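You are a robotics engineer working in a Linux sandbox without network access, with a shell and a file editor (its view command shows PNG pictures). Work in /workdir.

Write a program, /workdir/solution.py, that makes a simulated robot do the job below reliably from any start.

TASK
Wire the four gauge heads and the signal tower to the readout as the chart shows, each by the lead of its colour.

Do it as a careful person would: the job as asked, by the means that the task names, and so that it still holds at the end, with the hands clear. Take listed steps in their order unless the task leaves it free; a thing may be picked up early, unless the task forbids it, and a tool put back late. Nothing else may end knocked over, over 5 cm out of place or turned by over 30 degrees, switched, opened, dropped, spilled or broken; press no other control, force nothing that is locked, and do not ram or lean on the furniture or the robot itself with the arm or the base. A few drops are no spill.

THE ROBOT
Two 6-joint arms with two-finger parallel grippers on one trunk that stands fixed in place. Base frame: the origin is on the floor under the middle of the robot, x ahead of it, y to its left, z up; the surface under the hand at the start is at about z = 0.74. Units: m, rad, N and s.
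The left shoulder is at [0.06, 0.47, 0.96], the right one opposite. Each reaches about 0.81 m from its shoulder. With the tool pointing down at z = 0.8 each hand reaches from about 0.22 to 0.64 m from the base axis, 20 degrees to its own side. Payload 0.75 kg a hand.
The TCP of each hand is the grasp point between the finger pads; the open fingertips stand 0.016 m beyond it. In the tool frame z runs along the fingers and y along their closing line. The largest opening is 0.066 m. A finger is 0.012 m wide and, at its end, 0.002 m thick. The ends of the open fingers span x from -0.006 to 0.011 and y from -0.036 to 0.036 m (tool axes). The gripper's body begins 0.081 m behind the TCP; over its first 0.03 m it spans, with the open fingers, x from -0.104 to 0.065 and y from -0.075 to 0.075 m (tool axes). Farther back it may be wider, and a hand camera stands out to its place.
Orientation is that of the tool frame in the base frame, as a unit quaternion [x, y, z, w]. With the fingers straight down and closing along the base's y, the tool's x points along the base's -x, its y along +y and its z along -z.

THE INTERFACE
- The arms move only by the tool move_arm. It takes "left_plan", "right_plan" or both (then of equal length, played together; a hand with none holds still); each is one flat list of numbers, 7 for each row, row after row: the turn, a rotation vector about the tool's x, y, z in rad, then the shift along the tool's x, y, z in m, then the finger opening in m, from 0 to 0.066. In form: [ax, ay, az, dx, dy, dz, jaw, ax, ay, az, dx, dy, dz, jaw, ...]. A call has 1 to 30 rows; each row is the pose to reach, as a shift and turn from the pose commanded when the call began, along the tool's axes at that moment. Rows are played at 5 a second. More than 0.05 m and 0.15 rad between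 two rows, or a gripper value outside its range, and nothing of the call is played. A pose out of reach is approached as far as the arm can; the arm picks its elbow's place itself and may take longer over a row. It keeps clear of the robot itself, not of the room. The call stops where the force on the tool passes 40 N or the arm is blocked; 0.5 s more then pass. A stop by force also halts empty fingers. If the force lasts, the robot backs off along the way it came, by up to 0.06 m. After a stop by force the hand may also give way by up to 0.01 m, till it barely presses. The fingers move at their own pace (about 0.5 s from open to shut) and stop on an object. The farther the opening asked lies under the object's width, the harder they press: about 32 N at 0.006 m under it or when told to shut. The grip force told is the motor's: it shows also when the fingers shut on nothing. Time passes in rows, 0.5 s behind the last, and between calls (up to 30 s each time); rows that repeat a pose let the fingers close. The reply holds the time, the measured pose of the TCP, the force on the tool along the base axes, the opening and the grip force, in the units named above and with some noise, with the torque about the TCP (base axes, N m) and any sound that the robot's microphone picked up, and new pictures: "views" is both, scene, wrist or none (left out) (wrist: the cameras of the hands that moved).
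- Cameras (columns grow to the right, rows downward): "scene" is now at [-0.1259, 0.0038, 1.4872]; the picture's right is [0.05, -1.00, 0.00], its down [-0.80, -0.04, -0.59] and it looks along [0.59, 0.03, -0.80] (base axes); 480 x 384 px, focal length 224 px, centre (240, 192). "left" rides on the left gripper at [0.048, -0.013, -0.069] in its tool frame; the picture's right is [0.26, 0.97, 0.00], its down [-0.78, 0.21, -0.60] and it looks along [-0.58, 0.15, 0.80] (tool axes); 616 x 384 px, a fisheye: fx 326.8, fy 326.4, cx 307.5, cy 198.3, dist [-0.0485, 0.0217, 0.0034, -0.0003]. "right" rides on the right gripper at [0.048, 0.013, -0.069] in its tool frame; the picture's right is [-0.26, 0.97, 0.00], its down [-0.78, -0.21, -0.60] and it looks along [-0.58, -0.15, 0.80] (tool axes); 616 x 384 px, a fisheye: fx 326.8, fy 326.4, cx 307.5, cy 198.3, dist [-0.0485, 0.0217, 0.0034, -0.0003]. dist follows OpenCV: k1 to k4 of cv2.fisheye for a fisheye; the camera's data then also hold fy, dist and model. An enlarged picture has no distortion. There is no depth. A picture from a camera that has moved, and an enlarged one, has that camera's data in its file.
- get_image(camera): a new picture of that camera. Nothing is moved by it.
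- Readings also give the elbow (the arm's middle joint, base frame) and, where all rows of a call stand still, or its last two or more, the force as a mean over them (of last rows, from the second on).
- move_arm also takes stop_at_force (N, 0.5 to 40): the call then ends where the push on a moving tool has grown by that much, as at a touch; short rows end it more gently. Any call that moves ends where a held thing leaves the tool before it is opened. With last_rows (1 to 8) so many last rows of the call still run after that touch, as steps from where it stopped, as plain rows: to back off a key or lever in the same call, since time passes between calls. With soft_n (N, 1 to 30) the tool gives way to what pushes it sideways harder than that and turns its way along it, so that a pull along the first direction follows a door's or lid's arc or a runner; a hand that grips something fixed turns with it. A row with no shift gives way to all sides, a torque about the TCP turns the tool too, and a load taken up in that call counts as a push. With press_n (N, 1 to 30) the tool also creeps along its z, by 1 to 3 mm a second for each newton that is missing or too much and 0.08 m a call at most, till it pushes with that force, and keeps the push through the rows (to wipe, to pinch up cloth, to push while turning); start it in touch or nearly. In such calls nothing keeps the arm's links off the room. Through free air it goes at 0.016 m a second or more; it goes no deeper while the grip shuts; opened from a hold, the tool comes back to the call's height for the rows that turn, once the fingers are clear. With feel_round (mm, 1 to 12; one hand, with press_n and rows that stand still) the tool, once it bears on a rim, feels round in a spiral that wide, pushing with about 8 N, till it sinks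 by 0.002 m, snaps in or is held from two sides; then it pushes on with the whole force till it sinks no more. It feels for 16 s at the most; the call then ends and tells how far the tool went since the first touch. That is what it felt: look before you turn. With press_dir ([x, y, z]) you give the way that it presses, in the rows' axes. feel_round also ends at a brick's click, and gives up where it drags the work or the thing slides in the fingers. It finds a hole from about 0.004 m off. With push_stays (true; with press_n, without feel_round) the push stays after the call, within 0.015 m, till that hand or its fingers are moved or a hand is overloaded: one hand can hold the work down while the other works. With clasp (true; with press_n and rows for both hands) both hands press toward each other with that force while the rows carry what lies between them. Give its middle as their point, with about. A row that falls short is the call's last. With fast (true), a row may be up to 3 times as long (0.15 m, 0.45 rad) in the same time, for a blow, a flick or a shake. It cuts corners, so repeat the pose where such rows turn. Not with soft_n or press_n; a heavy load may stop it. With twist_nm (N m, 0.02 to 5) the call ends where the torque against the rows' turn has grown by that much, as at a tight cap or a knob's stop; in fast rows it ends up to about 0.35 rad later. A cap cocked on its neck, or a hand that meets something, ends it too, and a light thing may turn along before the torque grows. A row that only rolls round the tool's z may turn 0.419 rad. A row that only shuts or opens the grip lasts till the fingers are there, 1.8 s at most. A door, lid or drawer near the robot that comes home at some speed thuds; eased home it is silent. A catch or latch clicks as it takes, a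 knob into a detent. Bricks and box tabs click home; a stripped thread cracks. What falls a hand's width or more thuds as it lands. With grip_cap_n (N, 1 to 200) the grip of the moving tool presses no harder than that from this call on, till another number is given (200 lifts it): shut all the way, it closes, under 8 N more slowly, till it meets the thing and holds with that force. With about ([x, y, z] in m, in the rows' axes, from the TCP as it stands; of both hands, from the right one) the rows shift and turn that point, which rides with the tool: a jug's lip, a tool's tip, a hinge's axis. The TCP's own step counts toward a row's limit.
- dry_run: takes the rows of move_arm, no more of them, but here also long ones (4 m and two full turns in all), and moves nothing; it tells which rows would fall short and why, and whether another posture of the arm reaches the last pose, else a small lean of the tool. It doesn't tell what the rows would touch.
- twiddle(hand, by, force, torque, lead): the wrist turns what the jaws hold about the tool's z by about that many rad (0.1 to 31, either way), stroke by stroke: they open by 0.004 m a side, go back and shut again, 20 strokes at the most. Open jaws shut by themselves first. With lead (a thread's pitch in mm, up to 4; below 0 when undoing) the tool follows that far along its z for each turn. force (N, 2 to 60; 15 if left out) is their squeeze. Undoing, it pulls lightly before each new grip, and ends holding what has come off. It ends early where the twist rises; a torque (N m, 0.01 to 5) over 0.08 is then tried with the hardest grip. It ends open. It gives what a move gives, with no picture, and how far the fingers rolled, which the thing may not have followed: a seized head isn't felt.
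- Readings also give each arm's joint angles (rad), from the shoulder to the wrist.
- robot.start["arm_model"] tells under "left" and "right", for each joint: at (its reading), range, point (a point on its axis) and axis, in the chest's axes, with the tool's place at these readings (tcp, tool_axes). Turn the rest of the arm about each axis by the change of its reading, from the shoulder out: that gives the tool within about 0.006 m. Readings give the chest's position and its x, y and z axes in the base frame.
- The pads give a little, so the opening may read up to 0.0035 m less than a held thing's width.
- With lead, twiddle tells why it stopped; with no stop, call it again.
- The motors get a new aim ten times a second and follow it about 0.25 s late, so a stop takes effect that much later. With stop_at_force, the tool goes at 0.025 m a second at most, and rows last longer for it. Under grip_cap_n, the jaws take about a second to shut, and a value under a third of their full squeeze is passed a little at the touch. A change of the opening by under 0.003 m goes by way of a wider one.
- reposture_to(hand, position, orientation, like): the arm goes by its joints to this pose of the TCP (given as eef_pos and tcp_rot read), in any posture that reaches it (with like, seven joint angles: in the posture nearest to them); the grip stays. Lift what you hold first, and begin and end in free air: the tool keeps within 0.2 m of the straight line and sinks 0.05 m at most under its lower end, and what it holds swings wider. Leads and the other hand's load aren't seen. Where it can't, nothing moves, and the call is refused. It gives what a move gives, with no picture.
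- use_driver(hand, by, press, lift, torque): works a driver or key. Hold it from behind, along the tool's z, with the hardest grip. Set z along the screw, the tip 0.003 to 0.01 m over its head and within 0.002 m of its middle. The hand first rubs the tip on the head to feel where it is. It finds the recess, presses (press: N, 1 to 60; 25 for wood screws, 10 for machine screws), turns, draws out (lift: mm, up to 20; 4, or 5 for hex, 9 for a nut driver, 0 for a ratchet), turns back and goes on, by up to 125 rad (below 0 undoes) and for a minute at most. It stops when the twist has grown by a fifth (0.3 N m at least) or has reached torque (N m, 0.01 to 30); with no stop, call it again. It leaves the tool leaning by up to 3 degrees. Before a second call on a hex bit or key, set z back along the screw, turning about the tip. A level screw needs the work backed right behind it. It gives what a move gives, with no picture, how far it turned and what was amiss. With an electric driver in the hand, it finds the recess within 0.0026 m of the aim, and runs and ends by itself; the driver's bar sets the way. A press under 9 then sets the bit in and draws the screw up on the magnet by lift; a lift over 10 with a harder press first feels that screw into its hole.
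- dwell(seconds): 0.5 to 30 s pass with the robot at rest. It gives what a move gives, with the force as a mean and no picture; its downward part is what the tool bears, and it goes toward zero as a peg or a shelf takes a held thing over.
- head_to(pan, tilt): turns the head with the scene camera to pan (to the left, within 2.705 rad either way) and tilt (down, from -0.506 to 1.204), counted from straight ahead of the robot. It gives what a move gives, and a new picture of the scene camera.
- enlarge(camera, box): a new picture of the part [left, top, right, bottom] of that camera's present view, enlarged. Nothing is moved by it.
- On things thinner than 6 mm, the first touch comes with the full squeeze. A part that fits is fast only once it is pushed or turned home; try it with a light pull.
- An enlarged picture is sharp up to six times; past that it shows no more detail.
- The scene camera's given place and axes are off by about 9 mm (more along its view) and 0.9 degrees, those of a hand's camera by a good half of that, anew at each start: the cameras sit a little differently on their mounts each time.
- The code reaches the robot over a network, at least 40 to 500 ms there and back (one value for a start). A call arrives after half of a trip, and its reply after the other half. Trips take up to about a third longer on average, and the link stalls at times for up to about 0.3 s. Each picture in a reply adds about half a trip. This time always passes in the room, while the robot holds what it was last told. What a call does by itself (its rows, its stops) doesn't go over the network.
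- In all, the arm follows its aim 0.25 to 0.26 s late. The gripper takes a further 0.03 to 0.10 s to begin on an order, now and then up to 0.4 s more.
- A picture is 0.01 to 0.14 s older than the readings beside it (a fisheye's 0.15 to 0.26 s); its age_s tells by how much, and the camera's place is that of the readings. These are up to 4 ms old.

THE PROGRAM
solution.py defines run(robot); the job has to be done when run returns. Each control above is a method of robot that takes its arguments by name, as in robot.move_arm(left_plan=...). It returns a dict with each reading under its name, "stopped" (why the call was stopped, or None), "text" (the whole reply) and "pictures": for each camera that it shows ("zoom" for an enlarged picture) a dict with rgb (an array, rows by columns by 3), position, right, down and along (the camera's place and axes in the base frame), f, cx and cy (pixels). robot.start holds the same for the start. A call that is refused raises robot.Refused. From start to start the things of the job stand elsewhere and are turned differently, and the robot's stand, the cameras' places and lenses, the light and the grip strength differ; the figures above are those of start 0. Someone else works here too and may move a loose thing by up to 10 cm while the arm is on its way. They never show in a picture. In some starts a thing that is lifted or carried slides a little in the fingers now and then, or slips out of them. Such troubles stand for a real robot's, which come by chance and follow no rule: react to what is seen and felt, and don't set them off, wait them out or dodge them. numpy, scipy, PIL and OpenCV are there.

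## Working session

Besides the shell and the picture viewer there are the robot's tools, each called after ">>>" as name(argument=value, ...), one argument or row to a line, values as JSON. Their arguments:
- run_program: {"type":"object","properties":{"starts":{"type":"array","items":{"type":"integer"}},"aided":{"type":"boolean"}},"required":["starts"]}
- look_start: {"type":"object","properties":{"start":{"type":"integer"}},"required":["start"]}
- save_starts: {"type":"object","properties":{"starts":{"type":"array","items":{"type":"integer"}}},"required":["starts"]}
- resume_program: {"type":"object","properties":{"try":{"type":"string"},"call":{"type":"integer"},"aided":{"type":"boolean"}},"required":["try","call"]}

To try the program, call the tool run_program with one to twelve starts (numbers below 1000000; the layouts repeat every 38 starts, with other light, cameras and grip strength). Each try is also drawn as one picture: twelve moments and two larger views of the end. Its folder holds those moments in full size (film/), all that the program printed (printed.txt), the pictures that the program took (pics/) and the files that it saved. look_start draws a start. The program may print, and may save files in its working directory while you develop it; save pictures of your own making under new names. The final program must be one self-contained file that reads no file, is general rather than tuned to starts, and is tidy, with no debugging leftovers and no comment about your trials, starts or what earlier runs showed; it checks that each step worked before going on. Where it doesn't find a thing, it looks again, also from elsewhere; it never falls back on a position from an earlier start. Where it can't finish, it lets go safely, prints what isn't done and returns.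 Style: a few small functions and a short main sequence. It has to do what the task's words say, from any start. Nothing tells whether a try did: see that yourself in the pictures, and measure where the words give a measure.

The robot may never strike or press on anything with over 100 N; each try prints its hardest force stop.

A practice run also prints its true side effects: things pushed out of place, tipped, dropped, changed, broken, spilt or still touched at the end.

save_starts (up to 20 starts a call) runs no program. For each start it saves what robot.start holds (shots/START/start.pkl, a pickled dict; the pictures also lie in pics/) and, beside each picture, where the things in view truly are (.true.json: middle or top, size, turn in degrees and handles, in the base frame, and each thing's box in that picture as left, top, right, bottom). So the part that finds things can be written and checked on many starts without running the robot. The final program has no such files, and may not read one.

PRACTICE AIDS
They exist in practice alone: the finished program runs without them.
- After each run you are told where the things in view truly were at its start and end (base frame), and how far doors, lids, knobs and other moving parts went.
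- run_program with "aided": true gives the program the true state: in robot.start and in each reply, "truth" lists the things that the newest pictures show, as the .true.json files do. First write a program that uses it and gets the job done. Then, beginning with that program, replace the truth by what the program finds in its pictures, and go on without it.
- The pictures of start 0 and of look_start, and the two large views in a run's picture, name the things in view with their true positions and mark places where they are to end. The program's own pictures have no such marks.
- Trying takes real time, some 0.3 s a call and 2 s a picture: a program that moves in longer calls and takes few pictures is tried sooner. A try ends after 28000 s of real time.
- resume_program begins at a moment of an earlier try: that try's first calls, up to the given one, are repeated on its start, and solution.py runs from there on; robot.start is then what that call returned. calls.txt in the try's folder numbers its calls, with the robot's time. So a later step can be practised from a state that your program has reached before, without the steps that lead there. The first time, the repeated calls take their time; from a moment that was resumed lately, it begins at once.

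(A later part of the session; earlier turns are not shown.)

```bash
cd /workdir && cat src/f_plan.py src/g_job.py src/i_main.py trace.py; cat sm.sh
```

```text
# ---------------------------------------------------------------- choosing what to do next

STANDOFF = 0.018
PLUG_POINTS = lattice((PIN, 0, -0.02, -0.04), (-0.006, 0.006), (-0.007,))
# The hand's poses in the plug's frame, each with what it costs: for plugging in, and for shifting.
GRIPS = [(abs(tilt - 20) / 20, pose(-back, 0, -0.0044, tilt=tilt))
         for tilt, back in ((20, 0.018), (15, 0.021), (27, 0.018), (34, 0.017))]
ANY_GRIPS = [(cost + (yaw > 0), pose(-BODY / 2, yaw=yaw) @ pose(BODY / 2) @ grip) for yaw in (0, 180)
             for cost, grip in GRIPS + [(1, pose(-0.018, 0, -0.0044))]]


@dataclass(eq=False)
class Hold:
    """How an arm holds a plug at one place; at is the plug's frame there, rolled with the hand."""
    cost: float
    arm: Arm
    grip: np.ndarray
    at: np.ndarray
    roll: float


@dataclass(eq=False)
class Move:
    """A plug goes into a socket, or first to a place on the bench from where it can."""
    plug: Plug
    pick: Hold
    place: Hold
    socket: Socket
    direct: bool = True


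def best_hold(arm, grip, at, approach, rolls, boxes):
    """The best way to lean the hand round a plug's axis so that it fits there, or None."""
    options = []
    for roll in rolls:
        hands = [at @ pose(roll=roll) @ step @ grip for step in approach]
        room = clearance(np.vstack([apply(hand, hand_points(AJAR)) for hand in hands]), boxes)
        if room > 0.001:
            options.append((3 * max(0, 1 - room / 0.012) ** 2 + (roll / max(rolls)) ** 2, roll, hands))
    for cost, roll, hands in sorted(options, key=lambda option: option[:2]):
        if all(arm.posture(hand) is not None for hand in hands):
            return Hold(cost, arm, grip, at @ pose(roll=roll), roll)
    return None


def holds(arms, grips, *where):
    for arm, (cost, grip) in itertools.product(arms, grips):
        hold = best_hold(arm, grip, *where)
        if hold:
            hold.cost += cost
            yield hold


def bench_holds(arms, grips, at, boxes):
    return holds(arms, grips, at, (pose(), pose(z=0.045)), range(-24, 25, 8), boxes)


def socket_holds(arms, at, boxes):
    approach = (pose(-0.004), pose(-PIN - STANDOFF))
    grips = GRIPS if clearance(apply(at @ approach[1], PLUG_POINTS), boxes) > 0.001 else []
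    return holds(arms, grips, at, approach, range(-45, 46, 9), boxes)


def tangle(plug):
    """How much other leads lie on a plug, or where the fingers come down beside it."""
    top = plug.top
    total = top.mean(top.clutter, plug.at, lattice(np.linspace(-0.022, -0.004, 7), (-0.016, -0.012, 0.012, 0.016)))
    for colour in set(COLOURS) - {plug.colour}:
        rear = -0.025 if colour == "black" else -0.045
        total += 2 * top.mean(top.maps[colour], plug.at, lattice(np.linspace(rear, 0.012, 20), (-0.002, 0, 0.002)))
    return total


def stopover(bench, move):
    """A free place on the bench where one hand can lay the plug for the one that plugs it in."""
    boxes, around = bench.obstacles(), lattice(np.linspace(-0.045, 0.025, 24), np.linspace(-0.025, 0.025, 17))
    anchors = [s.at @ pose(-0.05) for s in bench.sockets if s.done and s.colour == move.plug.colour]

    def cost(spot):
        turn = np.linalg.norm(turn_of(inverse(move.plug.at) @ spot))
        return (12 * (1 - bench.top.mean(bench.top.bare, spot, around)) + 0.4 * turn
                + 2 * distance(spot, move.plug.at) + 4 * abs(spot[1, 3] - move.socket.at[1, 3]))

    spots = [pose(x, y, TABLE_Z + PLUG_RADIUS, yaw) for x, y, yaw
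             in lattice(np.arange(0.28, 0.5, 0.03), np.arange(-0.42, 0.43, 0.03), range(-90, 91, 30))]
    spots = [spot for spot in spots if 0.04 < distance(spot, move.plug.at) < 0.45
             and all(distance(spot, anchor) < 0.75 * CABLE for anchor in anchors)]
    for spot in sorted(spots, key=cost):
        if clearance(apply(spot, PLUG_POINTS), boxes) > 0.05:
            ways = [best_hold(hold.arm, hold.grip, spot, (pose(), pose(0.015, 0, 0.045)), (0, -8, 8), boxes)
                    for hold in (move.pick, move.place)]
            if all(ways):
                return ways[0]
    return None


def plug_moves(bench, plug, ways):
    """(cost, move) for one plug; ways holds for each empty socket how a hand fits there."""
    picks = list(bench_holds(bench.arms, GRIPS, plug.at, bench.obstacles()))
    moves = [(pick.cost + place.cost + 4 * distance(plug.at, socket.at), Move(plug, pick, place, socket))
             for socket in bench.empty(plug.colour) for place in ways[socket] for pick in picks
             if pick.arm is place.arm and pick.grip is place.grip]
    if len(moves) < 3:
        moves += [(pick.cost + place.cost + 2.5 + 4 * distance(plug.at, socket.at), Move(plug, pick, place, socket, False))
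                  for pick in bench_holds(bench.arms, ANY_GRIPS, plug.at, bench.obstacles())
                  for socket in bench.empty(plug.colour) for place in ways[socket]]
    return moves


def repetition(move, earlier):
    """How much a move is like an earlier one that left its socket empty."""
    if move.plug.colour != earlier.plug.colour:
        return 0
    return (0.5 * (move.socket is earlier.socket) + 0.5 * (move.pick.arm is earlier.pick.arm)
            + 0.5 * (move.pick.grip is earlier.pick.grip) + (distance(move.plug.at, earlier.plug.at) < 0.01)
            + 1.5 * (not move.direct and not earlier.direct))


def choose_move(bench, in_vain):
    """The best next move, or None. Leads near the devices go first, before others cover them."""
    ways = {socket: list(socket_holds(bench.arms, socket.at, bench.obstacles()))
            for socket in bench.sockets if not socket.done}
    moves = []
    for plug in bench.plugs:
        loose = bench.loose(plug.colour)
        patience = (30 * clearance(np.array([middle_of(other.at) for other in loose]), bench.devices())
                    + 8 * min(0.1, clearance(plug.at[None, :3, 3], [PLATFORM, *bench.devices()]))
                    + 4 * len(bench.empty(plug.colour)) + 10 * tangle(plug) + 5 * sum(map(tangle, loose)))
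        moves += [(patience + cost + sum(repetition(move, earlier) for earlier in in_vain), move)
                  for cost, move in plug_moves(bench, plug, ways)]
    stuck = set()
    for _, move in sorted(moves, key=lambda option: option[0]):
        if move.direct:
            return move
        if (move.plug, move.pick.arm, move.place.arm) not in stuck:
            stuck.add((move.plug, move.pick.arm, move.place.arm))
            move.place = stopover(bench, move)
            if move.place:
                return move
    return None


# ---------------------------------------------------------------- handling a plug

CARRY_Z = SOCKET_Z + 0.025
NUDGES = ((0, 0), (0, -0.002), (0, 0.002), (0.002, 0), (-0.002, 0))


def see_held(arm, colour, held):
    """A close view of the held plug, and its pose in the hand."""
    if not 0.009 < arm.opening < 0.017:
        raise Setback(f"the fingers do not hold the {colour} plug")
    view = arm.look_at((arm.hand @ held)[:3, 3], 0.06)
    for doubt in (1, 2.5):
        spread = (0, 0.07 * doubt, 0.03, 0.003 * doubt, 0.001, 0.002 * doubt)
        at, found = fit_plug(view, colour, arm.hand @ held, spread)
        if found > 0.5 / doubt ** 0.4:
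            return view, inverse(arm.hand) @ at
    raise Setback(f"the {colour} plug sits badly between the fingers")


def pick_up(bench, move):
    """Takes the plug off the bench; returns its pose in the hand."""
    arm, colour, at = move.pick.arm, move.plug.colour, move.plug.at

    def above(height):
        return at @ pose(roll=move.pick.roll) @ pose(z=height) @ move.pick.grip

    arm.jaw = AJAR - 0.0002 * abs(move.pick.roll)
    bench.travel(arm, above(0.045))
    for height, doubt in ((0.03, 0.005), (0.018, 0.002)):
        arm.go(above(height))
        view = arm.look_at(middle_of(at), 0.085)
        at, found = fit_plug(view, colour, at, (0, 0.03, 20 * doubt, doubt, doubt, 0.002))
        if found < 0.4:
            raise Setback(f"the {colour} plug is not where it was")
        at = levelled(at)
    arm.go(above(0.009))
    arm.go(above(0), learn=False)
    arm.grip(SHUT)
    arm.go(above(0.04))
    return see_held(arm, colour, inverse(move.pick.grip))[1]


def lay_down(bench, hold):
    bench.travel(hold.arm, pose(z=0.002) @ hold.at @ hold.grip, CARRY_Z, apply(inverse(hold.grip), PLUG_POINTS))


def hand_before(move, held, gap, nudge=(0, 0)):
    """The hand's pose when the tip of the pin is that far in front of the socket."""
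    return move.socket.at @ pose(-PIN - gap, *nudge, roll=move.place.roll) @ inverse(held)


def depth_in(move, held):
    return (inverse(move.socket.at) @ move.place.arm.hand @ held)[0, 3] + PIN


def line_up(move, held):
    """Brings the pin close before the socket, by sight of both; returns the plug's pose in the hand."""
    arm, socket, seen = move.place.arm, move.socket, False
    for gap in (0.013, 0.008):
        arm.go(hand_before(move, held, gap))
        view, held = see_held(arm, socket.colour, held)
        doubt = 0.0015 if seen else 0.004
        at, found = fit_ring(view, socket.ring, socket.at, (0, 0, 0.05, doubt, doubt, 0.7 * doubt))
        if found > 0.42:
            socket.at, seen = at, True
    if not seen:
        raise Setback(f"the socket for the {socket.colour} plug is not where it was")
    if apply(inverse(held), (0.009, 0, 0))[0] > -0.001:
        raise Setback(f"the {socket.colour} plug is held too near its pin")
    return held


def push_home(move, held, nudge):
    """Pushes till the click; False if the pin is not in the hole.

    The hand yields to side forces and bears down a little, so that the device does not slide.
    """
    arm, axes, nudge = move.place.arm, move.socket.at[:3, :3], np.array(nudge, float)
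    arm.go(hand_before(move, held, -0.002, nudge), learn=False)
    idle = arm.force
    for lead in (0.005, 0.008, 0.011, 0.014, *np.arange(0.017, 0.046, 0.002)):
        arm.go(hand_before(move, held, -lead, nudge), learn=False)
        back, side, up = (arm.force - idle) @ axes
        if arm.clicked and depth_in(move, held) > PIN / 2:
            return True
        if lead > 0.007 and depth_in(move, held) < 0.003:
            return False
        if depth_in(move, held) > PIN + 0.01 or back < -26:
            break
        if lead > 0.007:
            nudge += 0.0004 * np.clip((side, up - 2), -4, 4)
    raise Setback(f"the {move.socket.colour} plug did not click")


def plug_in(bench, move, held):
    arm, socket = move.place.arm, move.socket
    bench.travel(arm, hand_before(move, held, STANDOFF), CARRY_Z, apply(held, PLUG_POINTS))
    for nudge in NUDGES:
        try:
            held = line_up(move, held)
            for gap in (0.005, 0.002):
                arm.go(hand_before(move, held, gap, nudge), tries=2)
            socket.done = push_home(move, held, nudge)
        finally:
            if not socket.done:
                arm.go(hand_before(move, held, STANDOFF), learn=False)
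        if socket.done:
            socket.at[:2, 3] = (arm.hand @ held)[:2, 3]
            return
    raise Setback(f"the {socket.colour} plug did not find its socket")


def withdraw(bench, arm):
    """Eases off, lets go and takes the hand out of the way."""
    for _ in range(3):
        with suppress(Setback):
            arm.go(arm.hand, learn=False)
            arm.grip(max(AJAR, arm.jaw))
            arm.go(arm.hand @ pose(z=0.035), learn=False)
            bench.park(arm)
            return


def carry_out(bench, move):
    arm = move.pick.arm
    try:
        held = pick_up(bench, move)
        if move.direct:
            plug_in(bench, move, held)
        else:
            lay_down(bench, move.place)
    except Setback as setback:
        print(f"Looking again: {setback}.")
        if arm.holding:
            with suppress(Setback):
                lay_down(bench, move.pick)
    withdraw(bench, arm)


# ---------------------------------------------------------------- the job

def next_move(bench, in_vain):
    """Surveys the bench and picks a move; looks for hidden plugs when their turn has come."""
    bench.survey()
    move = choose_move(bench, in_vain)
    for colour in COLOURS:
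        due = not move or move.plug.colour == colour or len(bench.empty(colour)) == 1
        if due and len(bench.loose(colour)) < len(bench.empty(colour)):
            search_plugs(bench, colour)
            move = choose_move(bench, in_vain)
    return move


def wire(bench):
    in_vain = []
    for _ in range(30):
        move = next_move(bench, in_vain)
        if not move:
            return
        carry_out(bench, move)
        if not move.socket.done:
            in_vain.append(move)


def report(bench):
    for colour in COLOURS:
        count = sum(socket.done for socket in bench.sockets if socket.colour == colour)
        if count < 2:
            print(f"Not done: the {colour} lead is plugged in at {count} of its 2 ends.")


def run(robot):
    bench = Bench(robot)
    for arm in bench.arms:
        bench.park(arm)
    read_station(bench)
    wire(bench)
    report(bench)


# ================================================================ DEV TRACE (not in the final file)
import pickle, time, traceback, builtins
np.set_printoptions(precision=1, suppress=True, linewidth=200)
_out = open('out.txt', 'w'); _S = {'n': 0, 'img': 0, 't': time.time(), 'last': {}}
def log(*a): builtins.print('[%d]' % _S['n'], *a, file=_out, flush=True)
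def print(*a): builtins.print(*a); log('PRINT', *a)
def P(m):
    y, r, t = Rotation.from_matrix(m[:3, :3]).as_euler('ZXY', degrees=True)
    return '(%.1f %.1f %.1f y%.1f r%.1f t%.1f)' % (*m[:3, 3] * 1e3, y, r, -t)
def save(name, rgb):
    _S['img'] += 1; f = 'v%03d_%s.jpg' % (_S['img'], name)
    cv2.imwrite(f, np.clip(rgb, 0, 255).astype('u1')[..., ::-1], [cv2.IMWRITE_JPEG_QUALITY, 92]); return f
def dump(f, view, *rest):
    d = dict(view.__dict__); d['rgb'] = cv2.imencode('.jpg', np.clip(view.rgb, 0, 255).astype('u1'), [cv2.IMWRITE_JPEG_QUALITY, 97, cv2.IMWRITE_JPEG_SAMPLING_FACTOR, cv2.IMWRITE_JPEG_SAMPLING_FACTOR_444])[1]
    pickle.dump((d, *rest), open(f[:-4] + '.pkl', 'wb'))
def overlay(view, at, pts):
    im = np.clip(view.rgb, 0, 255).astype('u1').copy()
    for p in np.clip(view.project(apply(at, pts)), -1e4, 1e4): cv2.circle(im, tuple(int(x * 8) for x in p), 9, (255, 0, 255), -1, cv2.LINE_AA, 3)
    return im
def wrap(owner, name):
    def deco(f):
        old = owner[name] if isinstance(owner, dict) else getattr(owner, name)
        new = lambda *a, **k: f(old, *a, **k)
        owner.__setitem__(name, new) if isinstance(owner, dict) else setattr(owner, name, new)
    return deco
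G = globals()
class Proxy:
    def __init__(s, r): s.r = r; s.start = r.start; s.Refused = r.Refused
    def __getattr__(s, n):
        def call(**k):
            try: o = getattr(s.r, n)(**k)
            except s.r.Refused as e: log('REFUSED', n, e); raise
            _S['n'] += 1; _S['last'].update(o)
            extra = [l for l in o.get('text', '').split('\n') if l and not l.startswith(('left_', 'right_', 'left joints', 'right joints', 'chest', 'head pan', 'time'))]
            if extra and n not in ('enlarge', 'get_image', 'reposture_to', 'head_to') or 'heard' in o.get('text', ''): log('TEXT', n, extra)
            return o
        return call
@wrap(G, 'fit_plug')
def _(old, view, colour, guess, spread):
    at, f = old(view, colour, guess, spread)
    if view.rgb.shape[1] < 700 and view.fisheye is None:
        n = save(colour, overlay(view, at, circles((0, PLUG_RADIUS), (-BODY, PLUG_RADIUS), (PIN, .004), (-BODY - BOOT, .0032))[::3])); dump(n, view, colour, guess, spread, at, _S['arm'].hand)
        log('  plug', n, P(at), 'd', P(inverse(guess) @ at), 'f %.2f' % f, 'hand in plug', P(inverse(at) @ _S['arm'].hand))
    return at, f
@wrap(G, 'fit_ring')
def _(old, view, ring, guess, spread):
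    at, f = old(view, ring, guess, spread)
    if view.rgb.shape[1] < 700 and view.fisheye is None and spread[5]:
        n = save('ring', overlay(view, at, circles(*[(0, r) for r, _ in ring])[::3])); dump(n, view, len(ring), guess, spread, at, _S['arm'].hand)
        log('  ring%d' % len(ring), n, P(at), 'd', P(inverse(guess) @ at), 'f %.2f' % f)
    return at, f
@wrap(Arm, 'follow')
def _(old, arm, path, learn=True):
    _S['arm'] = arm; old(arm, path, learn)
    log('    go', arm.side[0], len(path), P(path[-1]), 'err', (arm.hand - path[-1])[:3, 3] * 1e3, 'F', _S['last'][arm.side + '_force'], arm.opening)
@wrap(Bench, 'photograph')
def _(old, b, *a):
    v = old(b, *a); _S['view'] = v; _S['bench'] = b; return v
def state(b): return {'sockets': [(s.at.copy(), len(s.ring), s.word, s.tower, s.colour, s.done) for s in b.sockets], 'errors': [a.errors for a in b.arms], 'mounts': [a.mount for a in b.arms], 'cam': b.camera_error}
@wrap(G, 'read_station')
def _(old, b):
    try: old(b)
    finally: dump(save('station', _S['view'].rgb), _S['view'], state(b))
    log('SOCKETS', [(s.colour, s.tower, P(s.at)) for s in sorted(b.sockets, key=lambda s: -s.at[1, 3])])
    log('CAL cam', np.degrees(b.camera_error[:3]), b.camera_error[3:] * 1e3, *[(np.degrees(a.errors[:6]), a.errors[6:9] * 1e3, np.degrees(a.errors[9:]), a.mount[:3, 3] * 1e3) for a in b.arms])
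@wrap(G, 'adjust')
def _(old, b, sightings):
    old(b, sightings)
    log('  adjust', ' '.join('%d:%.2f' % (len(m), np.degrees(max(np.linalg.norm(unit(apply(inverse(a.camera_at(q)), s.at[:3, 3])) - r) for r, s in m))) for a, q, m in sightings))
@wrap(Bench, 'survey')
def _(old, b):
    old(b); v = _S['view']; im = np.clip(v.rgb, 0, 255).astype('u1').copy()
    for p in b.plugs: cv2.arrowedLine(im, *[tuple(map(int, x)) for x in v.project(apply(p.at, [(-BODY, 0, 0), (PIN, 0, 0)]))], (255, 0, 255), 1, cv2.LINE_AA)
    for s in b.sockets: cv2.line(im, *[tuple(map(int, x)) for x in v.project(apply(s.at, [(-.04, 0, 0), (0, 0, 0)]))], (0, 255, 255) if s.done else (255, 128, 0), 1, cv2.LINE_AA)
    n = save('survey', im); dump(n, v, state(b)); log('SURVEY', n, 'done', sum(s.done for s in b.sockets), 'plugs', len(b.plugs), 't %.0f' % (time.time() - _S['t']))
@wrap(G, 'find_sockets')
def _(old, view):
    r = old(view)
    if view.rgb.shape[1] < 700: n = save('search', view.rgb); dump(n, view); log('  search', n, [(len(s.ring), s.tower, P(s.at)) for s in r])
    return r
@wrap(G, 'assign_colours')
def _(old, b, chart):
    log('CHART', list(chart)); old(b, chart)
@wrap(G, 'carry_out')
def _(old, b, m):
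    log('MOVE', m.pick.arm.side, m.plug.colour, P(m.pick.at), 'grip', P(m.pick.grip), 'direct' if m.direct else 'SHIFT', P(m.place.at), 'costs %.1f %.1f tangle %.2f' % (m.pick.cost, m.place.cost, tangle(m.plug))); return old(b, m)
@wrap(G, 'push_home')
def _(old, m, held, nudge):
    arm, socket = m.place.arm, m.socket; log('  before', P(inverse(socket.at) @ arm.hand @ held))
    try: return old(m, held, nudge)
    finally: log('  HOME', socket.colour, len(socket.ring), arm.side, P(inverse(socket.at) @ arm.hand @ held), arm.clicked, _S['last'][arm.side + '_force'])
@wrap(G, 'run')
def _(old, robot):
    pickle.dump(robot.start, open('start.pkl', 'wb'))
    try: old(Proxy(robot))
    except Exception as e: print('CRASH', repr(e)); log(traceback.format_exc())
    log('END t %.0f' % (time.time() - _S['t']), _S['last'].get('time_s'))
#!/bin/bash
for d in "$@"; do echo "== $d $(grep SURVEY $d/out.txt | tail -1 | cut -d' ' -f3-) $(grep END $d/out.txt)"; grep -E 'PRINT|REFUSED|TEXT' $d/out.txt | grep -v "\['heard: snap'\]" | cut -c1-220; done
```

>>> run_program(
  starts=[2,4,6,1,3,5],
)

```text
start 2: the program ran to its end; ended at 939 s after 808 calls; force stops 1, the hardest at 40 N; side effects: none; picture: runs/015_start2/film.png
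truly, at the start (base frame, m): blue lead middle [0.222, -0.018, 0.743]; blue plug middle [0.215, 0.118, 0.747], turned 165.0 degrees; blue plug middle [0.258, 0.113, 0.747], turned 20.0 degrees; yellow lead middle [0.238, 0.379, 0.743]; yellow plug middle [0.239, 0.243, 0.747], turned 15.0 degrees; yellow plug middle [0.282, 0.25, 0.747], turned -173.0 degrees; green lead middle [0.25, -0.214, 0.744]; green plug middle [0.226, -0.079, 0.747], turned 2.0 degrees; green plug middle [0.269, -0.081, 0.747], turned -5.0 degrees; red lead middle [0.411, 0.168, 0.743]; red plug middle [0.408, 0.271, 0.747], turned -146.0 degrees; red plug middle [0.443, 0.297, 0.747], turned -160.0 degrees; black lead middle [0.294, -0.183, 0.743]; black plug middle [0.338, -0.055, 0.747], turned -17.0 degrees; black plug middle [0.377, -0.075, 0.747], turned -7.0 degrees; runout head middle [0.469, -0.092, 0.787], turned -93.0 degrees
truly, at the end (base frame, m): blue lead middle [0.331, 0.272, 0.752]; blue plug middle [0.401, 0.469, 0.77], turned -68.0 degrees; blue plug middle [0.445, 0.152, 0.77], turned -69.0 degrees; yellow lead middle [0.395, 0.179, 0.775]; yellow plug middle [0.486, 0.309, 0.77], turned -61.0 degrees; yellow plug middle [0.437, 0.197, 0.77], turned 104.0 degrees; green lead middle [0.435, -0.058, 0.804]; green plug middle [0.462, 0.061, 0.77], turned 117.0 degrees; green plug middle [0.41, -0.089, 0.771], turned -104.0 degrees; red lead middle [0.476, -0.021, 0.803]; red plug middle [0.452, 0.107, 0.77], turned -69.0 degrees; red plug middle [0.574, -0.191, 0.771], turned 99.0 degrees; black lead middle [0.393, -0.151, 0.753]; black plug middle [0.47, 0.016, 0.77], turned -77.0 degrees; black plug middle [0.531, -0.293, 0.77], turned 85.0 degrees; thickness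 head middle [0.456, 0.489, 0.815], turned -71.0 degrees
Looking again: the yellow plug did not click.
Looking again: out of the left arm's reach.
Looking again: the red plug did not find its socket.
Looking again: the right arm fell short (stopped in row 1 (right hand): the force on the tool passed its limit at 40 N (the readings are from after the stop); the commanded pose is now the measured one).
Looking again: the red plug is not where it was.

start 4: the program ran to its end; ended at 588 s after 539 calls; force stops 0; side effects: none; picture: runs/015_start4/film.png
truly, at the start (base frame, m): blue lead middle [0.364, -0.033, 0.744]; blue plug middle [0.289, 0.085, 0.747], turned 23.0 degrees; blue plug middle [0.335, 0.095, 0.747], turned 29.0 degrees; yellow lead middle [0.443, 0.411, 0.743]; yellow plug middle [0.37, 0.295, 0.747], turned -18.0 degrees; yellow plug middle [0.41, 0.278, 0.747], turned 154.0 degrees; green lead middle [0.369, -0.272, 0.744]; green plug middle [0.286, -0.163, 0.747], turned 27.0 degrees; green plug middle [0.324, -0.143, 0.747], turned 29.0 degrees; red lead middle [0.386, 0.036, 0.743]; red plug middle [0.37, 0.172, 0.747], turned 173.0 degrees; red plug middle [0.414, 0.17, 0.747], turned 173.0 degrees; black lead middle [0.385, -0.28, 0.745]; black plug middle [0.408, -0.14, 0.747], turned 164.0 degrees; black plug middle [0.445, -0.166, 0.747], turned -11.0 degrees; gauge readout middle [0.541, 0.063, 0.8], turned -87.0 degrees
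truly, at the end (base frame, m): blue lead middle [0.376, 0.261, 0.755]; blue plug middle [0.498, 0.417, 0.77], turned -133.0 degrees; blue plug middle [0.465, 0.105, 0.77], turned 95.0 degrees; yellow lead middle [0.4, 0.239, 0.752]; yellow plug middle [0.541, 0.255, 0.77], turned 107.0 degrees; yellow plug middle [0.464, 0.151, 0.77], turned -88.0 degrees; green lead middle [0.4, -0.129, 0.756]; green plug middle [0.47, 0.013, 0.77], turned -83.0 degrees; green plug middle [0.482, -0.126, 0.77], turned -158.0 degrees; red lead middle [0.476, -0.1, 0.785]; red plug middle [0.468, 0.058, 0.77], turned -84.0 degrees; red plug middle [0.621, -0.221, 0.77], turned 92.0 degrees; black lead middle [0.436, -0.197, 0.765]; black plug middle [0.473, -0.033, 0.77], turned -86.0 degrees; thickness head middle [0.556, 0.424, 0.815], turned -83.0 degrees; signal tower middle [0.58, -0.366, 0.814], turned -107.0 degrees
Looking again: the fingers do not hold the black plug.

start 6: the program ran to its end; ended at 52 s after 35 calls; force stops 0; side effects: none; picture: runs/015_start6/film.png
truly, at the start (base frame, m): blue lead middle [0.335, 0.042, 0.748]; blue plug middle [0.274, 0.162, 0.747], turned -163.0 degrees; blue plug middle [0.315, 0.175, 0.747], turned 22.0 degrees; yellow lead middle [0.47, 0.373, 0.743]; yellow plug middle [0.381, 0.27, 0.747], turned -27.0 degrees; yellow plug middle [0.418, 0.247, 0.747], turned 145.0 degrees; green lead middle [0.38, -0.321, 0.744]; green plug middle [0.299, -0.213, 0.748], turned -125.0 degrees; green plug middle [0.336, -0.191, 0.748], turned -122.0 degrees; red lead middle [0.311, -0.087, 0.743]; red plug middle [0.373, 0.034, 0.747], turned 138.0 degrees; red plug middle [0.409, 0.007, 0.747], turned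 117.0 degrees; black lead middle [0.347, -0.3, 0.744]; black plug middle [0.412, -0.181, 0.747], turned -36.0 degrees; black plug middle [0.446, -0.207, 0.747], turned -39.0 degrees; gauge readout middle [0.531, 0.004, 0.8], turned -94.0 degrees
truly, at the end (base frame, m): blue lead middle [0.335, 0.042, 0.748]; blue plug middle [0.274, 0.162, 0.747], turned -163.0 degrees; blue plug middle [0.315, 0.175, 0.747], turned 22.0 degrees; yellow lead middle [0.47, 0.373, 0.743]; yellow plug middle [0.381, 0.27, 0.747], turned -27.0 degrees; yellow plug middle [0.418, 0.247, 0.747], turned 145.0 degrees; green lead middle [0.38, -0.321, 0.744]; green plug middle [0.299, -0.213, 0.748], turned -125.0 degrees; green plug middle [0.336, -0.191, 0.748], turned -122.0 degrees; red lead middle [0.311, -0.087, 0.743]; red plug middle [0.373, 0.034, 0.747], turned 138.0 degrees; red plug middle [0.409, 0.007, 0.747], turned 117.0 degrees; black lead middle [0.347, -0.3, 0.744]; black plug middle [0.412, -0.181, 0.747], turned -36.0 degrees; black plug middle [0.446, -0.207, 0.747], turned -39.0 degrees; signal tower middle [0.55, -0.418, 0.814], turned -107.0 degrees
CRASH Setback('the left hand saw too few sockets')

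start 1: the program ran to its end; ended at 966 s after 743 calls; force stops 19, the hardest at 50 N; side effects: none; picture: runs/015_start1/film.png
truly, at the start (base frame, m): blue lead middle [0.376, 0.026, 0.743]; blue plug middle [0.28, 0.122, 0.747], turned -149.0 degrees; blue plug middle [0.316, 0.148, 0.747], turned 46.0 degrees; yellow lead middle [0.475, 0.397, 0.743]; yellow plug middle [0.429, 0.268, 0.747], turned -6.0 degrees; yellow plug middle [0.472, 0.26, 0.747], turned 167.0 degrees; green lead middle [0.27, -0.335, 0.743]; green plug middle [0.313, -0.206, 0.747], turned -26.0 degrees; green plug middle [0.352, -0.227, 0.747], turned -26.0 degrees; red lead middle [0.479, 0.017, 0.743]; red plug middle [0.415, 0.137, 0.747], turned -168.0 degrees; red plug middle [0.457, 0.151, 0.747], turned -169.0 degrees; black lead middle [0.402, -0.241, 0.743]; black plug middle [0.41, -0.105, 0.747], turned 161.0 degrees; black plug middle [0.453, -0.115, 0.747], turned -5.0 degrees; flatness head middle [0.555, -0.249, 0.81], turned -87.0 degrees
truly, at the end (base frame, m): blue lead middle [0.456, 0.205, 0.77]; blue plug middle [0.583, 0.397, 0.77], turned -59.0 degrees; blue plug middle [0.494, 0.074, 0.77], turned -67.0 degrees; yellow lead middle [0.39, 0.2, 0.757]; yellow plug middle [0.476, 0.117, 0.769], turned 144.0 degrees; green lead middle [0.393, -0.061, 0.753]; green plug middle [0.496, -0.13, 0.77], turned -85.0 degrees; green plug middle [0.526, -0.012, 0.77], turned 14.0 degrees; red lead middle [0.374, 0.082, 0.752]; red plug middle [0.509, 0.031, 0.77], turned 104.0 degrees; red plug middle [0.437, 0.118, 0.752], turned 36.0 degrees; black lead middle [0.423, -0.203, 0.754]; signal tower middle [0.589, -0.364, 0.814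], turned -104.0 degrees
e right arm fell short (stopped in row 18 (right hand): the force on the tool passed its limit at 40 N (the readings are from after the stop); the commanded pose is now the measured one).
Looking again: the right arm fell short (stopped in row 19 (right hand): the force on the tool passed its limit at 40 N (the readings are from after the stop); the commanded pose is now the measured one).
Looking again: the right arm fell short (stopped in row 18 (right hand): the force on the tool passed its limit at 40 N (the readings are from after the stop); the commanded pose is now the measured one).
Looking again: the right arm fell short (stopped in row 18 (right hand): the force on the tool passed its limit at 40 N (the readings are from after the stop); the commanded pose is now the measured one).
Looking again: the right arm fell short (stopped in row 19 (right hand): the force on the tool passed its limit at 49 N (the readings are from after the stop); the commanded pose is now the measured one).
Looking again: the right arm fell short (stopped in row 19 (right hand): the force on the tool passed its limit at 40 N (the readings are from after the stop); the commanded pose is now the measured one).
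Looking again: the right arm fell short (stopped in row 19 (right hand): the force on the tool passed its limit at 47 N (the readings are from after the stop); the commanded pose is now the measured one).
Looking again: the right arm fell short (stopped in row 18 (right hand): the force on the tool passed its limit at 41 N (the readings are from after the stop); the commanded pose is now the measured one).
Looking again: the right arm fell short (stopped in row 18 (right hand): the force on the tool passed its limit at 40 N (the readings are from after the stop); the commanded pose is now the measured one).
Looking again: the right arm fell short (stopped in row 19 (right hand): the force on the tool passed its limit at 50 N (the readings are from after the stop); the commanded pose is now the measured one).
Looking again: the right arm fell short (stopped in row 19 (right hand): the force on the tool passed its limit at 43 N (the readings are from after the stop); the commanded pose is now the measured one).
Looking again: the right arm fell short (stopped in row 19 (right hand): the force on the tool passed its limit at 42 N (the readings are from after the stop); the commanded pose is now the measured one).
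Not done: the red lead is plugged in at 1 of its 2 ends.

start 3: the program ran to its end; ended at 795 s after 550 calls; force stops 0; side effects: none; picture: runs/015_start3/film.png
truly, at the start (base frame, m): blue lead middle [0.266, -0.032, 0.743]; blue plug middle [0.311, 0.097, 0.747], turned -29.0 degrees; blue plug middle [0.35, 0.075, 0.747], turned -28.0 degrees; yellow lead middle [0.443, 0.411, 0.743]; yellow plug middle [0.413, 0.277, 0.747], turned 2.0 degrees; yellow plug middle [0.457, 0.275, 0.747], turned 174.0 degrees; green lead middle [0.298, -0.302, 0.743]; green plug middle [0.264, -0.17, 0.747], turned -180.0 degrees; green plug middle [0.307, -0.166, 0.747], turned 11.0 degrees; red lead middle [0.453, 0.063, 0.743]; red plug middle [0.367, 0.169, 0.747], turned -156.0 degrees; red plug middle [0.406, 0.19, 0.747], turned -158.0 degrees; black lead middle [0.423, -0.264, 0.743]; black plug middle [0.378, -0.136, 0.747], turned -175.0 degrees; black plug middle [0.421, -0.128, 0.747], turned 16.0 degrees; runout head middle [0.53, -0.139, 0.787], turned -94.0 degrees
truly, at the end (base frame, m): blue lead middle [0.481, 0.186, 0.77]; blue plug middle [0.547, 0.396, 0.77], turned -57.0 degrees; blue plug middle [0.552, 0.103, 0.77], turned 106.0 degrees; yellow lead middle [0.399, 0.362, 0.747]; yellow plug middle [0.491, 0.271, 0.769], turned -111.0 degrees; yellow plug middle [0.457, 0.275, 0.748], turned -1.0 degrees; green lead middle [0.389, -0.03, 0.752]; green plug middle [0.551, 0.011, 0.77], turned 87.0 degrees; green plug middle [0.472, -0.135, 0.77], turned 86.0 degrees; red lead middle [0.465, -0.07, 0.77]; red plug middle [0.552, 0.057, 0.77], turned -97.0 degrees; red plug middle [0.502, -0.254, 0.77], turned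 -93.0 degrees; black lead middle [0.415, -0.131, 0.751]; black plug middle [0.432, -0.128, 0.748], turned -147.0 degrees; thickness head middle [0.599, 0.429, 0.815], turned -59.0 degrees; bore head middle [0.549, 0.269, 0.797], turned -92.0 degrees
Looking again: the black plug did not click.
Looking again: the left hand did not arrive.
Looking again: the left hand did not arrive.
Looking again: the left hand did not arrive.
Not done: the yellow lead is plugged in at 1 of its 2 ends.
Not done: the black lead is plugged in at 1 of its 2 ends.

start 5: the program ran to its end; ended at 924 s after 704 calls; force stops 0; side effects: none; picture: runs/015_start5/film.png
truly, at the start (base frame, m): blue lead middle [0.363, 0.071, 0.743]; blue plug middle [0.303, 0.193, 0.747], turned -168.0 degrees; blue plug middle [0.344, 0.206, 0.747], turned 28.0 degrees; yellow lead middle [0.429, 0.336, 0.743]; yellow plug middle [0.404, 0.208, 0.747], turned -11.0 degrees; yellow plug middle [0.446, 0.198, 0.747], turned 165.0 degrees; green lead middle [0.348, -0.351, 0.743]; green plug middle [0.298, -0.225, 0.747], turned -172.0 degrees; green plug middle [0.341, -0.216, 0.747], turned 18.0 degrees; red lead middle [0.333, -0.112, 0.743]; red plug middle [0.387, 0.013, 0.747], turned 141.0 degrees; red plug middle [0.424, -0.011, 0.747], turned 140.0 degrees; black lead middle [0.463, -0.323, 0.743]; black plug middle [0.419, -0.195, 0.747], turned -175.0 degrees; black plug middle [0.462, -0.187, 0.747], turned 16.0 degrees; gauge readout middle [0.539, 0.015, 0.8], turned -87.0 degrees
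truly, at the end (base frame, m): blue lead middle [0.348, 0.193, 0.752]; blue plug middle [0.454, 0.337, 0.769], turned 28.0 degrees; blue plug middle [0.473, 0.067, 0.769], turned 77.0 degrees; yellow lead middle [0.41, 0.251, 0.774]; yellow plug middle [0.475, 0.23, 0.77], turned 72.0 degrees; yellow plug middle [0.474, 0.113, 0.77], turned 90.0 degrees; green lead middle [0.371, -0.142, 0.755]; green plug middle [0.473, -0.025, 0.77], turned 29.0 degrees; green plug middle [0.514, -0.19, 0.77], turned 108.0 degrees; red lead middle [0.39, -0.144, 0.759]; red plug middle [0.487, -0.306, 0.77], turned 87.0 degrees; red plug middle [0.473, 0.021, 0.77], turned 87.0 degrees; black lead middle [0.378, -0.235, 0.755]; black plug middle [0.472, -0.071, 0.77], turned 85.0 degrees; black plug middle [0.493, -0.394, 0.77], turned -85.0 degrees; thickness head middle [0.511, 0.351, 0.815], turned -76.0 degrees
Looking again: the yellow plug did not click.
Looking again: the yellow plug did not click.
Looking again: the red plug did not click.
Not done: the yellow lead is plugged in at 1 of its 2 ends.
```

```bash
cd /workdir && ./sm.sh runs/015_* | cut -c1-170 | grep -v "fell short\|force on the tool" | head -60; grep -n "adjust" runs/015_start6/out.txt; ls runs/015_start6 runs/015_start6/pics
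```

```text
== runs/015_start1 v105_survey.jpg done 9 plugs 1 t 1483 [743] END t 1500 965.8
[434] TEXT move_arm ['stops so far: 1', 'stopped in row 10 (left hand): the arm was blocked; the commanded pose is now the measured one']
[436] TEXT move_arm ['stops so far: 2, the hardest at 40 N']
[437] TEXT move_arm ['stops so far: 2, the hardest at 40 N']
[438] TEXT move_arm ['stops so far: 2, the hardest at 40 N']
[439] TEXT move_arm ['stops so far: 2, the hardest at 40 N']
[449] TEXT move_arm ['stops so far: 2, the hardest at 40 N']
[450] TEXT move_arm ['stops so far: 2, the hardest at 40 N']
[452] TEXT move_arm ['stops so far: 2, the hardest at 40 N']
[454] TEXT move_arm ['stops so far: 2, the hardest at 40 N']
[455] TEXT move_arm ['stops so far: 2, the hardest at 40 N']
[456] TEXT move_arm ['stops so far: 2, the hardest at 40 N']
[457] TEXT move_arm ['stops so far: 2, the hardest at 40 N']
[459] TEXT move_arm ['stops so far: 2, the hardest at 40 N', 'stopped in row 9 (right hand): the held thing left the tool; the commanded pose is now the measured one']
[460] TEXT move_arm ['stops so far: 2, the hardest at 40 N']
[461] TEXT move_arm ['stops so far: 2, the hardest at 40 N']
[462] TEXT move_arm ['stops so far: 2, the hardest at 40 N']
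[463] TEXT move_arm ['stops so far: 2, the hardest at 40 N']
[473] TEXT move_arm ['stops so far: 2, the hardest at 40 N']
[474] TEXT move_arm ['stops so far: 2, the hardest at 40 N']
[476] TEXT move_arm ['stops so far: 2, the hardest at 40 N']
[478] TEXT move_arm ['stops so far: 2, the hardest at 40 N']
[479] TEXT move_arm ['stops so far: 2, the hardest at 40 N']
[480] TEXT move_arm ['stops so far: 2, the hardest at 40 N']
[481] TEXT move_arm ['stops so far: 2, the hardest at 40 N']
[483] TEXT move_arm ['stops so far: 2, the hardest at 40 N']
[484] TEXT move_arm ['stops so far: 2, the hardest at 40 N']
[486] TEXT move_arm ['stops so far: 2, the hardest at 40 N']
[486] PRINT Looking again: the red plug sits badly between the fingers.
[487] TEXT move_arm ['stops so far: 2, the hardest at 40 N']
[488] TEXT move_arm ['stops so far: 2, the hardest at 40 N']
[489] TEXT move_arm ['stops so far: 2, the hardest at 40 N']
[490] TEXT move_arm ['stops so far: 2, the hardest at 40 N']
[491] TEXT move_arm ['stops so far: 2, the hardest at 40 N']
[502] TEXT move_arm ['stops so far: 3, the hardest at 40 N']
[503] TEXT move_arm ['stops so far: 3, the hardest at 40 N']
[504] TEXT move_arm ['stops so far: 3, the hardest at 40 N']
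[505] TEXT move_arm ['stops so far: 3, the hardest at 40 N']
[516] TEXT move_arm ['stops so far: 4, the hardest at 43 N']
[517] TEXT move_arm ['stops so far: 4, the hardest at 43 N']
[518] TEXT move_arm ['stops so far: 4, the hardest at 43 N']
[519] TEXT move_arm ['stops so far: 4, the hardest at 43 N']
[530] TEXT move_arm ['stops so far: 5, the hardest at 46 N']
[531] TEXT move_arm ['stops so far: 5, the hardest at 46 N']
[532] TEXT move_arm ['stops so far: 5, the hardest at 46 N']
[533] TEXT move_arm ['stops so far: 5, the hardest at 46 N']
[544] TEXT move_arm ['stops so far: 6, the hardest at 46 N']
[545] TEXT move_arm ['stops so far: 6, the hardest at 46 N']
[546] TEXT move_arm ['stops so far: 6, the hardest at 46 N']
[547] TEXT move_arm ['stops so far: 6, the hardest at 46 N']
[558] TEXT move_arm ['stops so far: 7, the hardest at 46 N']
[559] TEXT move_arm ['stops so far: 7, the hardest at 46 N']
[560] TEXT move_arm ['stops so far: 7, the hardest at 46 N']
[561] TEXT move_arm ['stops so far: 7, the hardest at 46 N']
[572] TEXT move_arm ['stops so far: 8, the hardest at 46 N']
[573] TEXT move_arm ['stops so far: 8, the hardest at 46 N']
[574] TEXT move_arm ['stops so far: 8, the hardest at 46 N']
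[575] TEXT move_arm ['stops so far: 8, the hardest at 46 N']
[586] TEXT move_arm ['stops so far: 9, the hardest at 46 N']
[587] TEXT move_arm ['stops so far: 9, the hardest at 46 N']
3:[16]   adjust 
14:[35]   adjust 8:4.69
15:[35]   adjust 8:4.69 4:1.80
runs/015_start6:
calls.txt
film
film.png
out.txt
pics
printed.txt
solution.py
start.pkl
v001_station.jpg
v001_station.pkl

runs/015_start6/pics:
000_left.json
000_left.png
000_right.json
000_right.png
000_scene.json
000_scene.png
001_scene.json
001_scene.png
005_scene.json
005_scene.png
006_zoom.json
006_zoom.png
007_zoom.json
007_zoom.png
008_zoom.json
008_zoom.png
009_zoom.json
009_zoom.png
010_zoom.json
010_zoom.png
011_zoom.json
011_zoom.png
012_zoom.json
012_zoom.png
013_zoom.json
013_zoom.png
015_zoom.json
015_zoom.png
016_zoom.json
016_zoom.png
017_zoom.json
017_zoom.png
018_zoom.json
018_zoom.png
021_left.json
021_left.png
023_left.json
023_left.png
026_left.json
026_left.png
028_left.json
028_left.png
031_left.json
031_left.png
033_left.json
033_left.png
036_left.json
036_left.png
038_left.json
038_left.png
041_left.json
041_left.png
```

```bash
cd /workdir && for s in 1 2 3 4 5; do echo "== $s"; grep -E "HOME|PRINT" runs/015_start$s/out.txt | grep -v "fell short" | cut -c1-150; done
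```

```text
== 1
[90]   HOME black 2 right (-0.9 0.3 -0.0 y0.5 r8.7 t-1.0) True [-11.8, 0.0, 3.9]
[129]   HOME black 1 right (0.4 0.5 -0.8 y-0.1 r-0.7 t-0.8) True [-12.2, -11.6, 4.4]
[166]   HOME yellow 2 left (-1.2 -0.5 -0.7 y-0.2 r-0.0 t-0.9) True [-9.8, 3.1, -3.1]
[205]   HOME yellow 1 left (-0.3 -0.5 -0.6 y-0.7 r0.3 t-0.6) True [-13.5, 6.2, 3.3]
[246]   HOME green 2 right (-0.5 0.0 -0.7 y1.5 r-0.8 t-0.9) True [-10.9, -5.0, 0.7]
[288]   HOME green 1 right (2.6 0.9 -1.3 y0.5 r8.5 t-0.8) True [-9.9, -6.7, 5.8]
[328]   HOME red 1 left (-0.6 -0.2 -2.0 y-0.1 r0.8 t-1.1) True [-15.4, 12.5, 5.6]
[368]   HOME blue 1 left (-0.1 -0.3 -0.4 y-0.7 r0.8 t-0.5) True [-15.8, 9.9, 6.1]
[410]   HOME blue 2 left (-0.7 0.0 -1.3 y-1.1 r-8.7 t-0.9) True [-12.4, -1.0, 3.8]
[486] PRINT Looking again: the red plug sits badly between the fingers.
[743] PRINT Not done: the red lead is plugged in at 1 of its 2 ends.
== 2
[85]   HOME black 2 right (-1.3 -0.3 -0.5 y0.3 r-0.4 t-1.0) True [-12.5, -3.3, 4.2]
[122]   HOME black 1 right (-0.2 0.7 -1.0 y-0.5 r-0.0 t-0.3) True [-4.8, -4.1, 8.7]
[165]   HOME green 2 right (-1.0 -0.2 -0.2 y1.3 r-0.1 t-0.7) True [-9.9, -3.6, 1.3]
[204]   HOME green 1 right (1.9 0.2 -2.5 y0.1 r17.6 t-0.6) True [-13.4, -15.6, 6.2]
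[250]   HOME yellow 1 left (-1.1 -1.1 -0.3 y-1.0 r0.3 t-0.7) True [-11.5, 4.1, 2.9]
[301]   HOME yellow 2 left (-1.8 -2.1 -4.8 y-2.8 r-17.0 t-2.7) False [-19.7, -4.8, 0.4]
[302] PRINT Looking again: the yellow plug did not click.
[347]   HOME yellow 2 left (-0.4 -0.6 -0.4 y-1.5 r-17.5 t-1.1) True [-11.7, -1.0, 1.3]
[396]   HOME blue 1 left (0.3 -0.8 -0.8 y-1.0 r0.1 t-0.5) True [-10.1, 3.9, 4.2]
[448]   HOME blue 2 left (-0.4 -0.2 -1.3 y-0.4 r0.3 t-0.9) True [-10.7, -1.5, 3.6]
[495] PRINT Looking again: out of the left arm's reach.
[542]   HOME red 1 left (-0.9 -0.6 0.1 y-1.9 r0.2 t-0.6) True [-12.7, 4.9, 1.0]
[602]   HOME red 2 right (-15.0 20.5 -3.3 y2.2 r0.0 t-0.3) False [-17.1, 0.3, 5.4]
[614]   HOME red 2 right (-16.1 20.8 -4.4 y1.8 r0.3 t-0.4) False [-17.0, 0.3, 5.1]
[626]   HOME red 2 right (-14.5 19.6 0.1 y2.1 r0.0 t-0.3) False [-19.3, -0.2, 5.1]
[638]   HOME red 2 right (-13.9 20.3 -0.9 y1.9 r-0.1 t-0.1) False [-17.5, -0.4, 5.2]
[650]   HOME red 2 right (-15.9 18.4 -1.3 y2.3 r-0.3 t-0.3) False [-15.3, 0.7, 4.7]
[651] PRINT Looking again: the red plug did not find its socket.
[693] PRINT Looking again: the red plug is not where it was.
[728]   HOME yellow 2 left (-12.4 -2.0 -3.1 y-0.5 r-17.6 t-0.8) False [-10.0, -0.4, 2.2]
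[739]   HOME yellow 2 left (-13.0 -3.0 -5.0 y-0.1 r-17.6 t-0.9) False [-8.3, 0.0, 3.2]
[757]   HOME yellow 2 left (-0.7 -0.9 -1.1 y-0.9 r-17.6 t-1.0) True [-12.3, -1.0, 4.9]
[795]   HOME red 2 right (0.1 0.1 0.2 y0.4 r-0.2 t-0.7) True [-12.4, -6.2, 4.5]
== 3
[90]   HOME yellow 2 left (-1.1 -0.6 -0.3 y0.3 r0.1 t-0.8) True [-11.7, 4.2, 4.2]
[124]   HOME black 1 right (-12.7 2.3 -1.0 y-0.5 r8.4 t-0.7) False [-11.1, -9.4, 4.2]
[150]   HOME black 1 right (23.4 -4.0 4.1 y1.0 r8.2 t-0.4) False [-18.3, -15.4, 4.8]
[151] PRINT Looking again: the black plug did not click.
[194]   HOME green 2 right (0.0 -0.5 -0.1 y1.3 r-0.1 t-1.1) True [-10.8, -2.6, 3.2]
[236]   HOME green 1 right (0.5 1.2 -1.2 y0.3 r17.8 t-1.0) True [-3.5, 0.4, 5.4]
[276]   HOME black 1 right (-0.1 0.3 -0.4 y0.4 r-0.4 t-0.8) True [-13.3, -11.1, 3.8]
[318]   HOME blue 1 left (0.0 0.5 -0.3 y-0.5 r0.2 t-0.9) True [-13.4, 7.0, 2.6]
[359]   HOME blue 2 left (0.6 0.3 -2.6 y-0.3 r0.3 t-1.3) True [-19.2, -1.5, 9.8]
[398]   HOME red 1 left (-0.5 -0.8 -0.1 y-0.1 r0.3 t-0.6) True [-12.7, 9.3, 5.4]
[422] PRINT Looking again: the left hand did not arrive.
[447] PRINT Looking again: the left hand did not arrive.
[472] PRINT Looking again: the left hand did not arrive.
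[537]   HOME red 2 right (-0.6 0.5 -0.5 y0.2 r-0.2 t-1.2) True [-11.0, -1.0, 4.0]
[550] PRINT Not done: the yellow lead is plugged in at 1 of its 2 ends.
[550] PRINT Not done: the black lead is plugged in at 1 of its 2 ends.
== 4
[93]   HOME black 1 right (-0.4 -0.4 0.0 y1.1 r-0.7 t-1.0) True [-11.1, -5.9, 4.6]
[135]   HOME red 1 left (-0.4 -1.4 -1.1 y-0.5 r0.5 t-1.0) True [-11.5, 6.4, -3.1]
[181] PRINT Looking again: the fingers do not hold the black plug.
[221]   HOME yellow 1 left (0.9 0.0 -1.4 y-0.6 r0.1 t-0.6) True [-11.8, 7.1, 5.1]
[256]   HOME yellow 2 left (-12.3 -1.7 -2.5 y0.2 r-17.6 t-0.8) False [-12.4, 4.1, 5.0]
[268]   HOME yellow 2 left (-13.1 -2.9 -5.0 y-0.3 r-17.4 t-0.8) False [-9.5, 2.3, 2.7]
[288]   HOME yellow 2 left (-0.0 0.7 -0.3 y-1.2 r-17.4 t-1.2) True [-11.4, 0.4, 3.9]
[327]   HOME black 2 right (-0.8 0.6 0.3 y0.1 r0.2 t-0.9) True [-12.3, -1.9, 2.9]
[366]   HOME blue 1 left (0.0 0.1 -0.7 y-0.4 r0.2 t-0.5) True [-11.2, 7.8, 5.8]
[404]   HOME blue 2 left (-0.5 0.0 -0.2 y-0.2 r0.2 t-0.9) True [-11.0, 1.1, 5.3]
[446]   HOME green 2 right (-1.1 0.3 0.6 y1.7 r8.7 t-0.6) True [-12.2, -4.7, 2.0]
[488]   HOME green 1 right (-0.9 1.0 -1.5 y1.1 r-0.9 t-0.6) True [-8.6, -6.5, 3.1]
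[526]   HOME red 2 right (-1.7 0.7 -1.1 y-0.1 r18.2 t-0.7) True [-13.4, -4.2, 5.9]
== 5
[89]   HOME yellow 2 left (0.4 0.2 -0.0 y-0.1 r-0.0 t-1.0) True [-13.6, 6.6, 5.0]
[139]   HOME yellow 1 left (0.4 1.5 -1.9 y-1.8 r1.1 t-1.6) False [-23.8, 9.3, 4.4]
[140] PRINT Looking again: the yellow plug did not click.
[174]   HOME yellow 1 left (-11.3 -1.3 -1.4 y0.1 r0.4 t-0.7) False [-12.6, 9.0, 5.9]
[185]   HOME yellow 1 left (-12.4 -1.1 -1.9 y-0.1 r0.1 t-0.4) False [-9.4, 5.8, 6.1]
[212]   HOME yellow 1 left (3.9 2.9 0.7 y-1.4 r0.3 t-1.2) False [-22.1, 9.1, 4.4]
[213] PRINT Looking again: the yellow plug did not click.
[255]   HOME yellow 1 left (-0.1 -0.2 -2.1 y-1.0 r0.3 t-0.8) True [-13.3, 6.9, 5.2]
[296]   HOME black 1 right (-1.2 1.1 -0.6 y0.7 r-0.4 t-0.8) True [-11.3, -6.8, 4.3]
[335]   HOME black 2 right (-0.3 0.4 -1.2 y-0.0 r0.0 t-1.1) True [-11.8, -1.6, 3.8]
[369]   HOME red 1 right (-12.8 8.3 -0.5 y0.4 r9.4 t-0.4) False [-3.9, -2.7, 1.1]
[380]   HOME red 1 right (-11.3 1.8 -2.4 y-0.2 r8.8 t-0.5) False [-10.2, -11.2, 5.1]
[408]   HOME red 1 right (1.3 7.0 -1.8 y-0.5 r8.4 t-1.9) False [-11.6, -0.8, 3.9]
[409] PRINT Looking again: the red plug did not click.
[450]   HOME red 1 left (-1.0 -0.8 -0.7 y-0.2 r0.1 t-0.4) True [-11.8, 10.8, 4.9]
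[490]   HOME red 2 right (0.5 0.2 -1.3 y0.5 r-0.1 t-1.1) True [-15.0, -3.7, 6.4]
[527]   HOME green 2 right (-0.7 -0.4 -0.4 y0.1 r-0.1 t-0.7) True [-10.3, -5.3, 3.1]
[569]   HOME green 1 right (0.3 0.6 -2.6 y0.9 r-0.7 t-1.1) True [-9.9, -5.7, 1.5]
[604]   HOME blue 2 left (-13.8 -3.7 -2.6 y-0.8 r0.3 t-0.9) False [-10.3, -4.9, 3.5]
[616]   HOME blue 2 left (-12.3 -3.1 -5.8 y-0.7 r0.2 t-0.6) False [-10.0, -3.3, 3.0]
[628]   HOME blue 2 left (-13.1 -2.4 -0.1 y-0.5 r0.2 t-0.6) False [-10.7, -4.0, 2.5]
[648]   HOME blue 2 left (-0.2 1.4 -4.4 y-0.5 r0.4 t-1.4) True [-18.8, -3.8, 5.9]
[691]   HOME blue 1 left (-1.8 -0.2 -1.2 y-1.0 r0.5 t-1.0) True [-14.6, 9.9, 5.9]
[704] PRINT Not done: the yellow lead is plugged in at 1 of its 2 ends.
```

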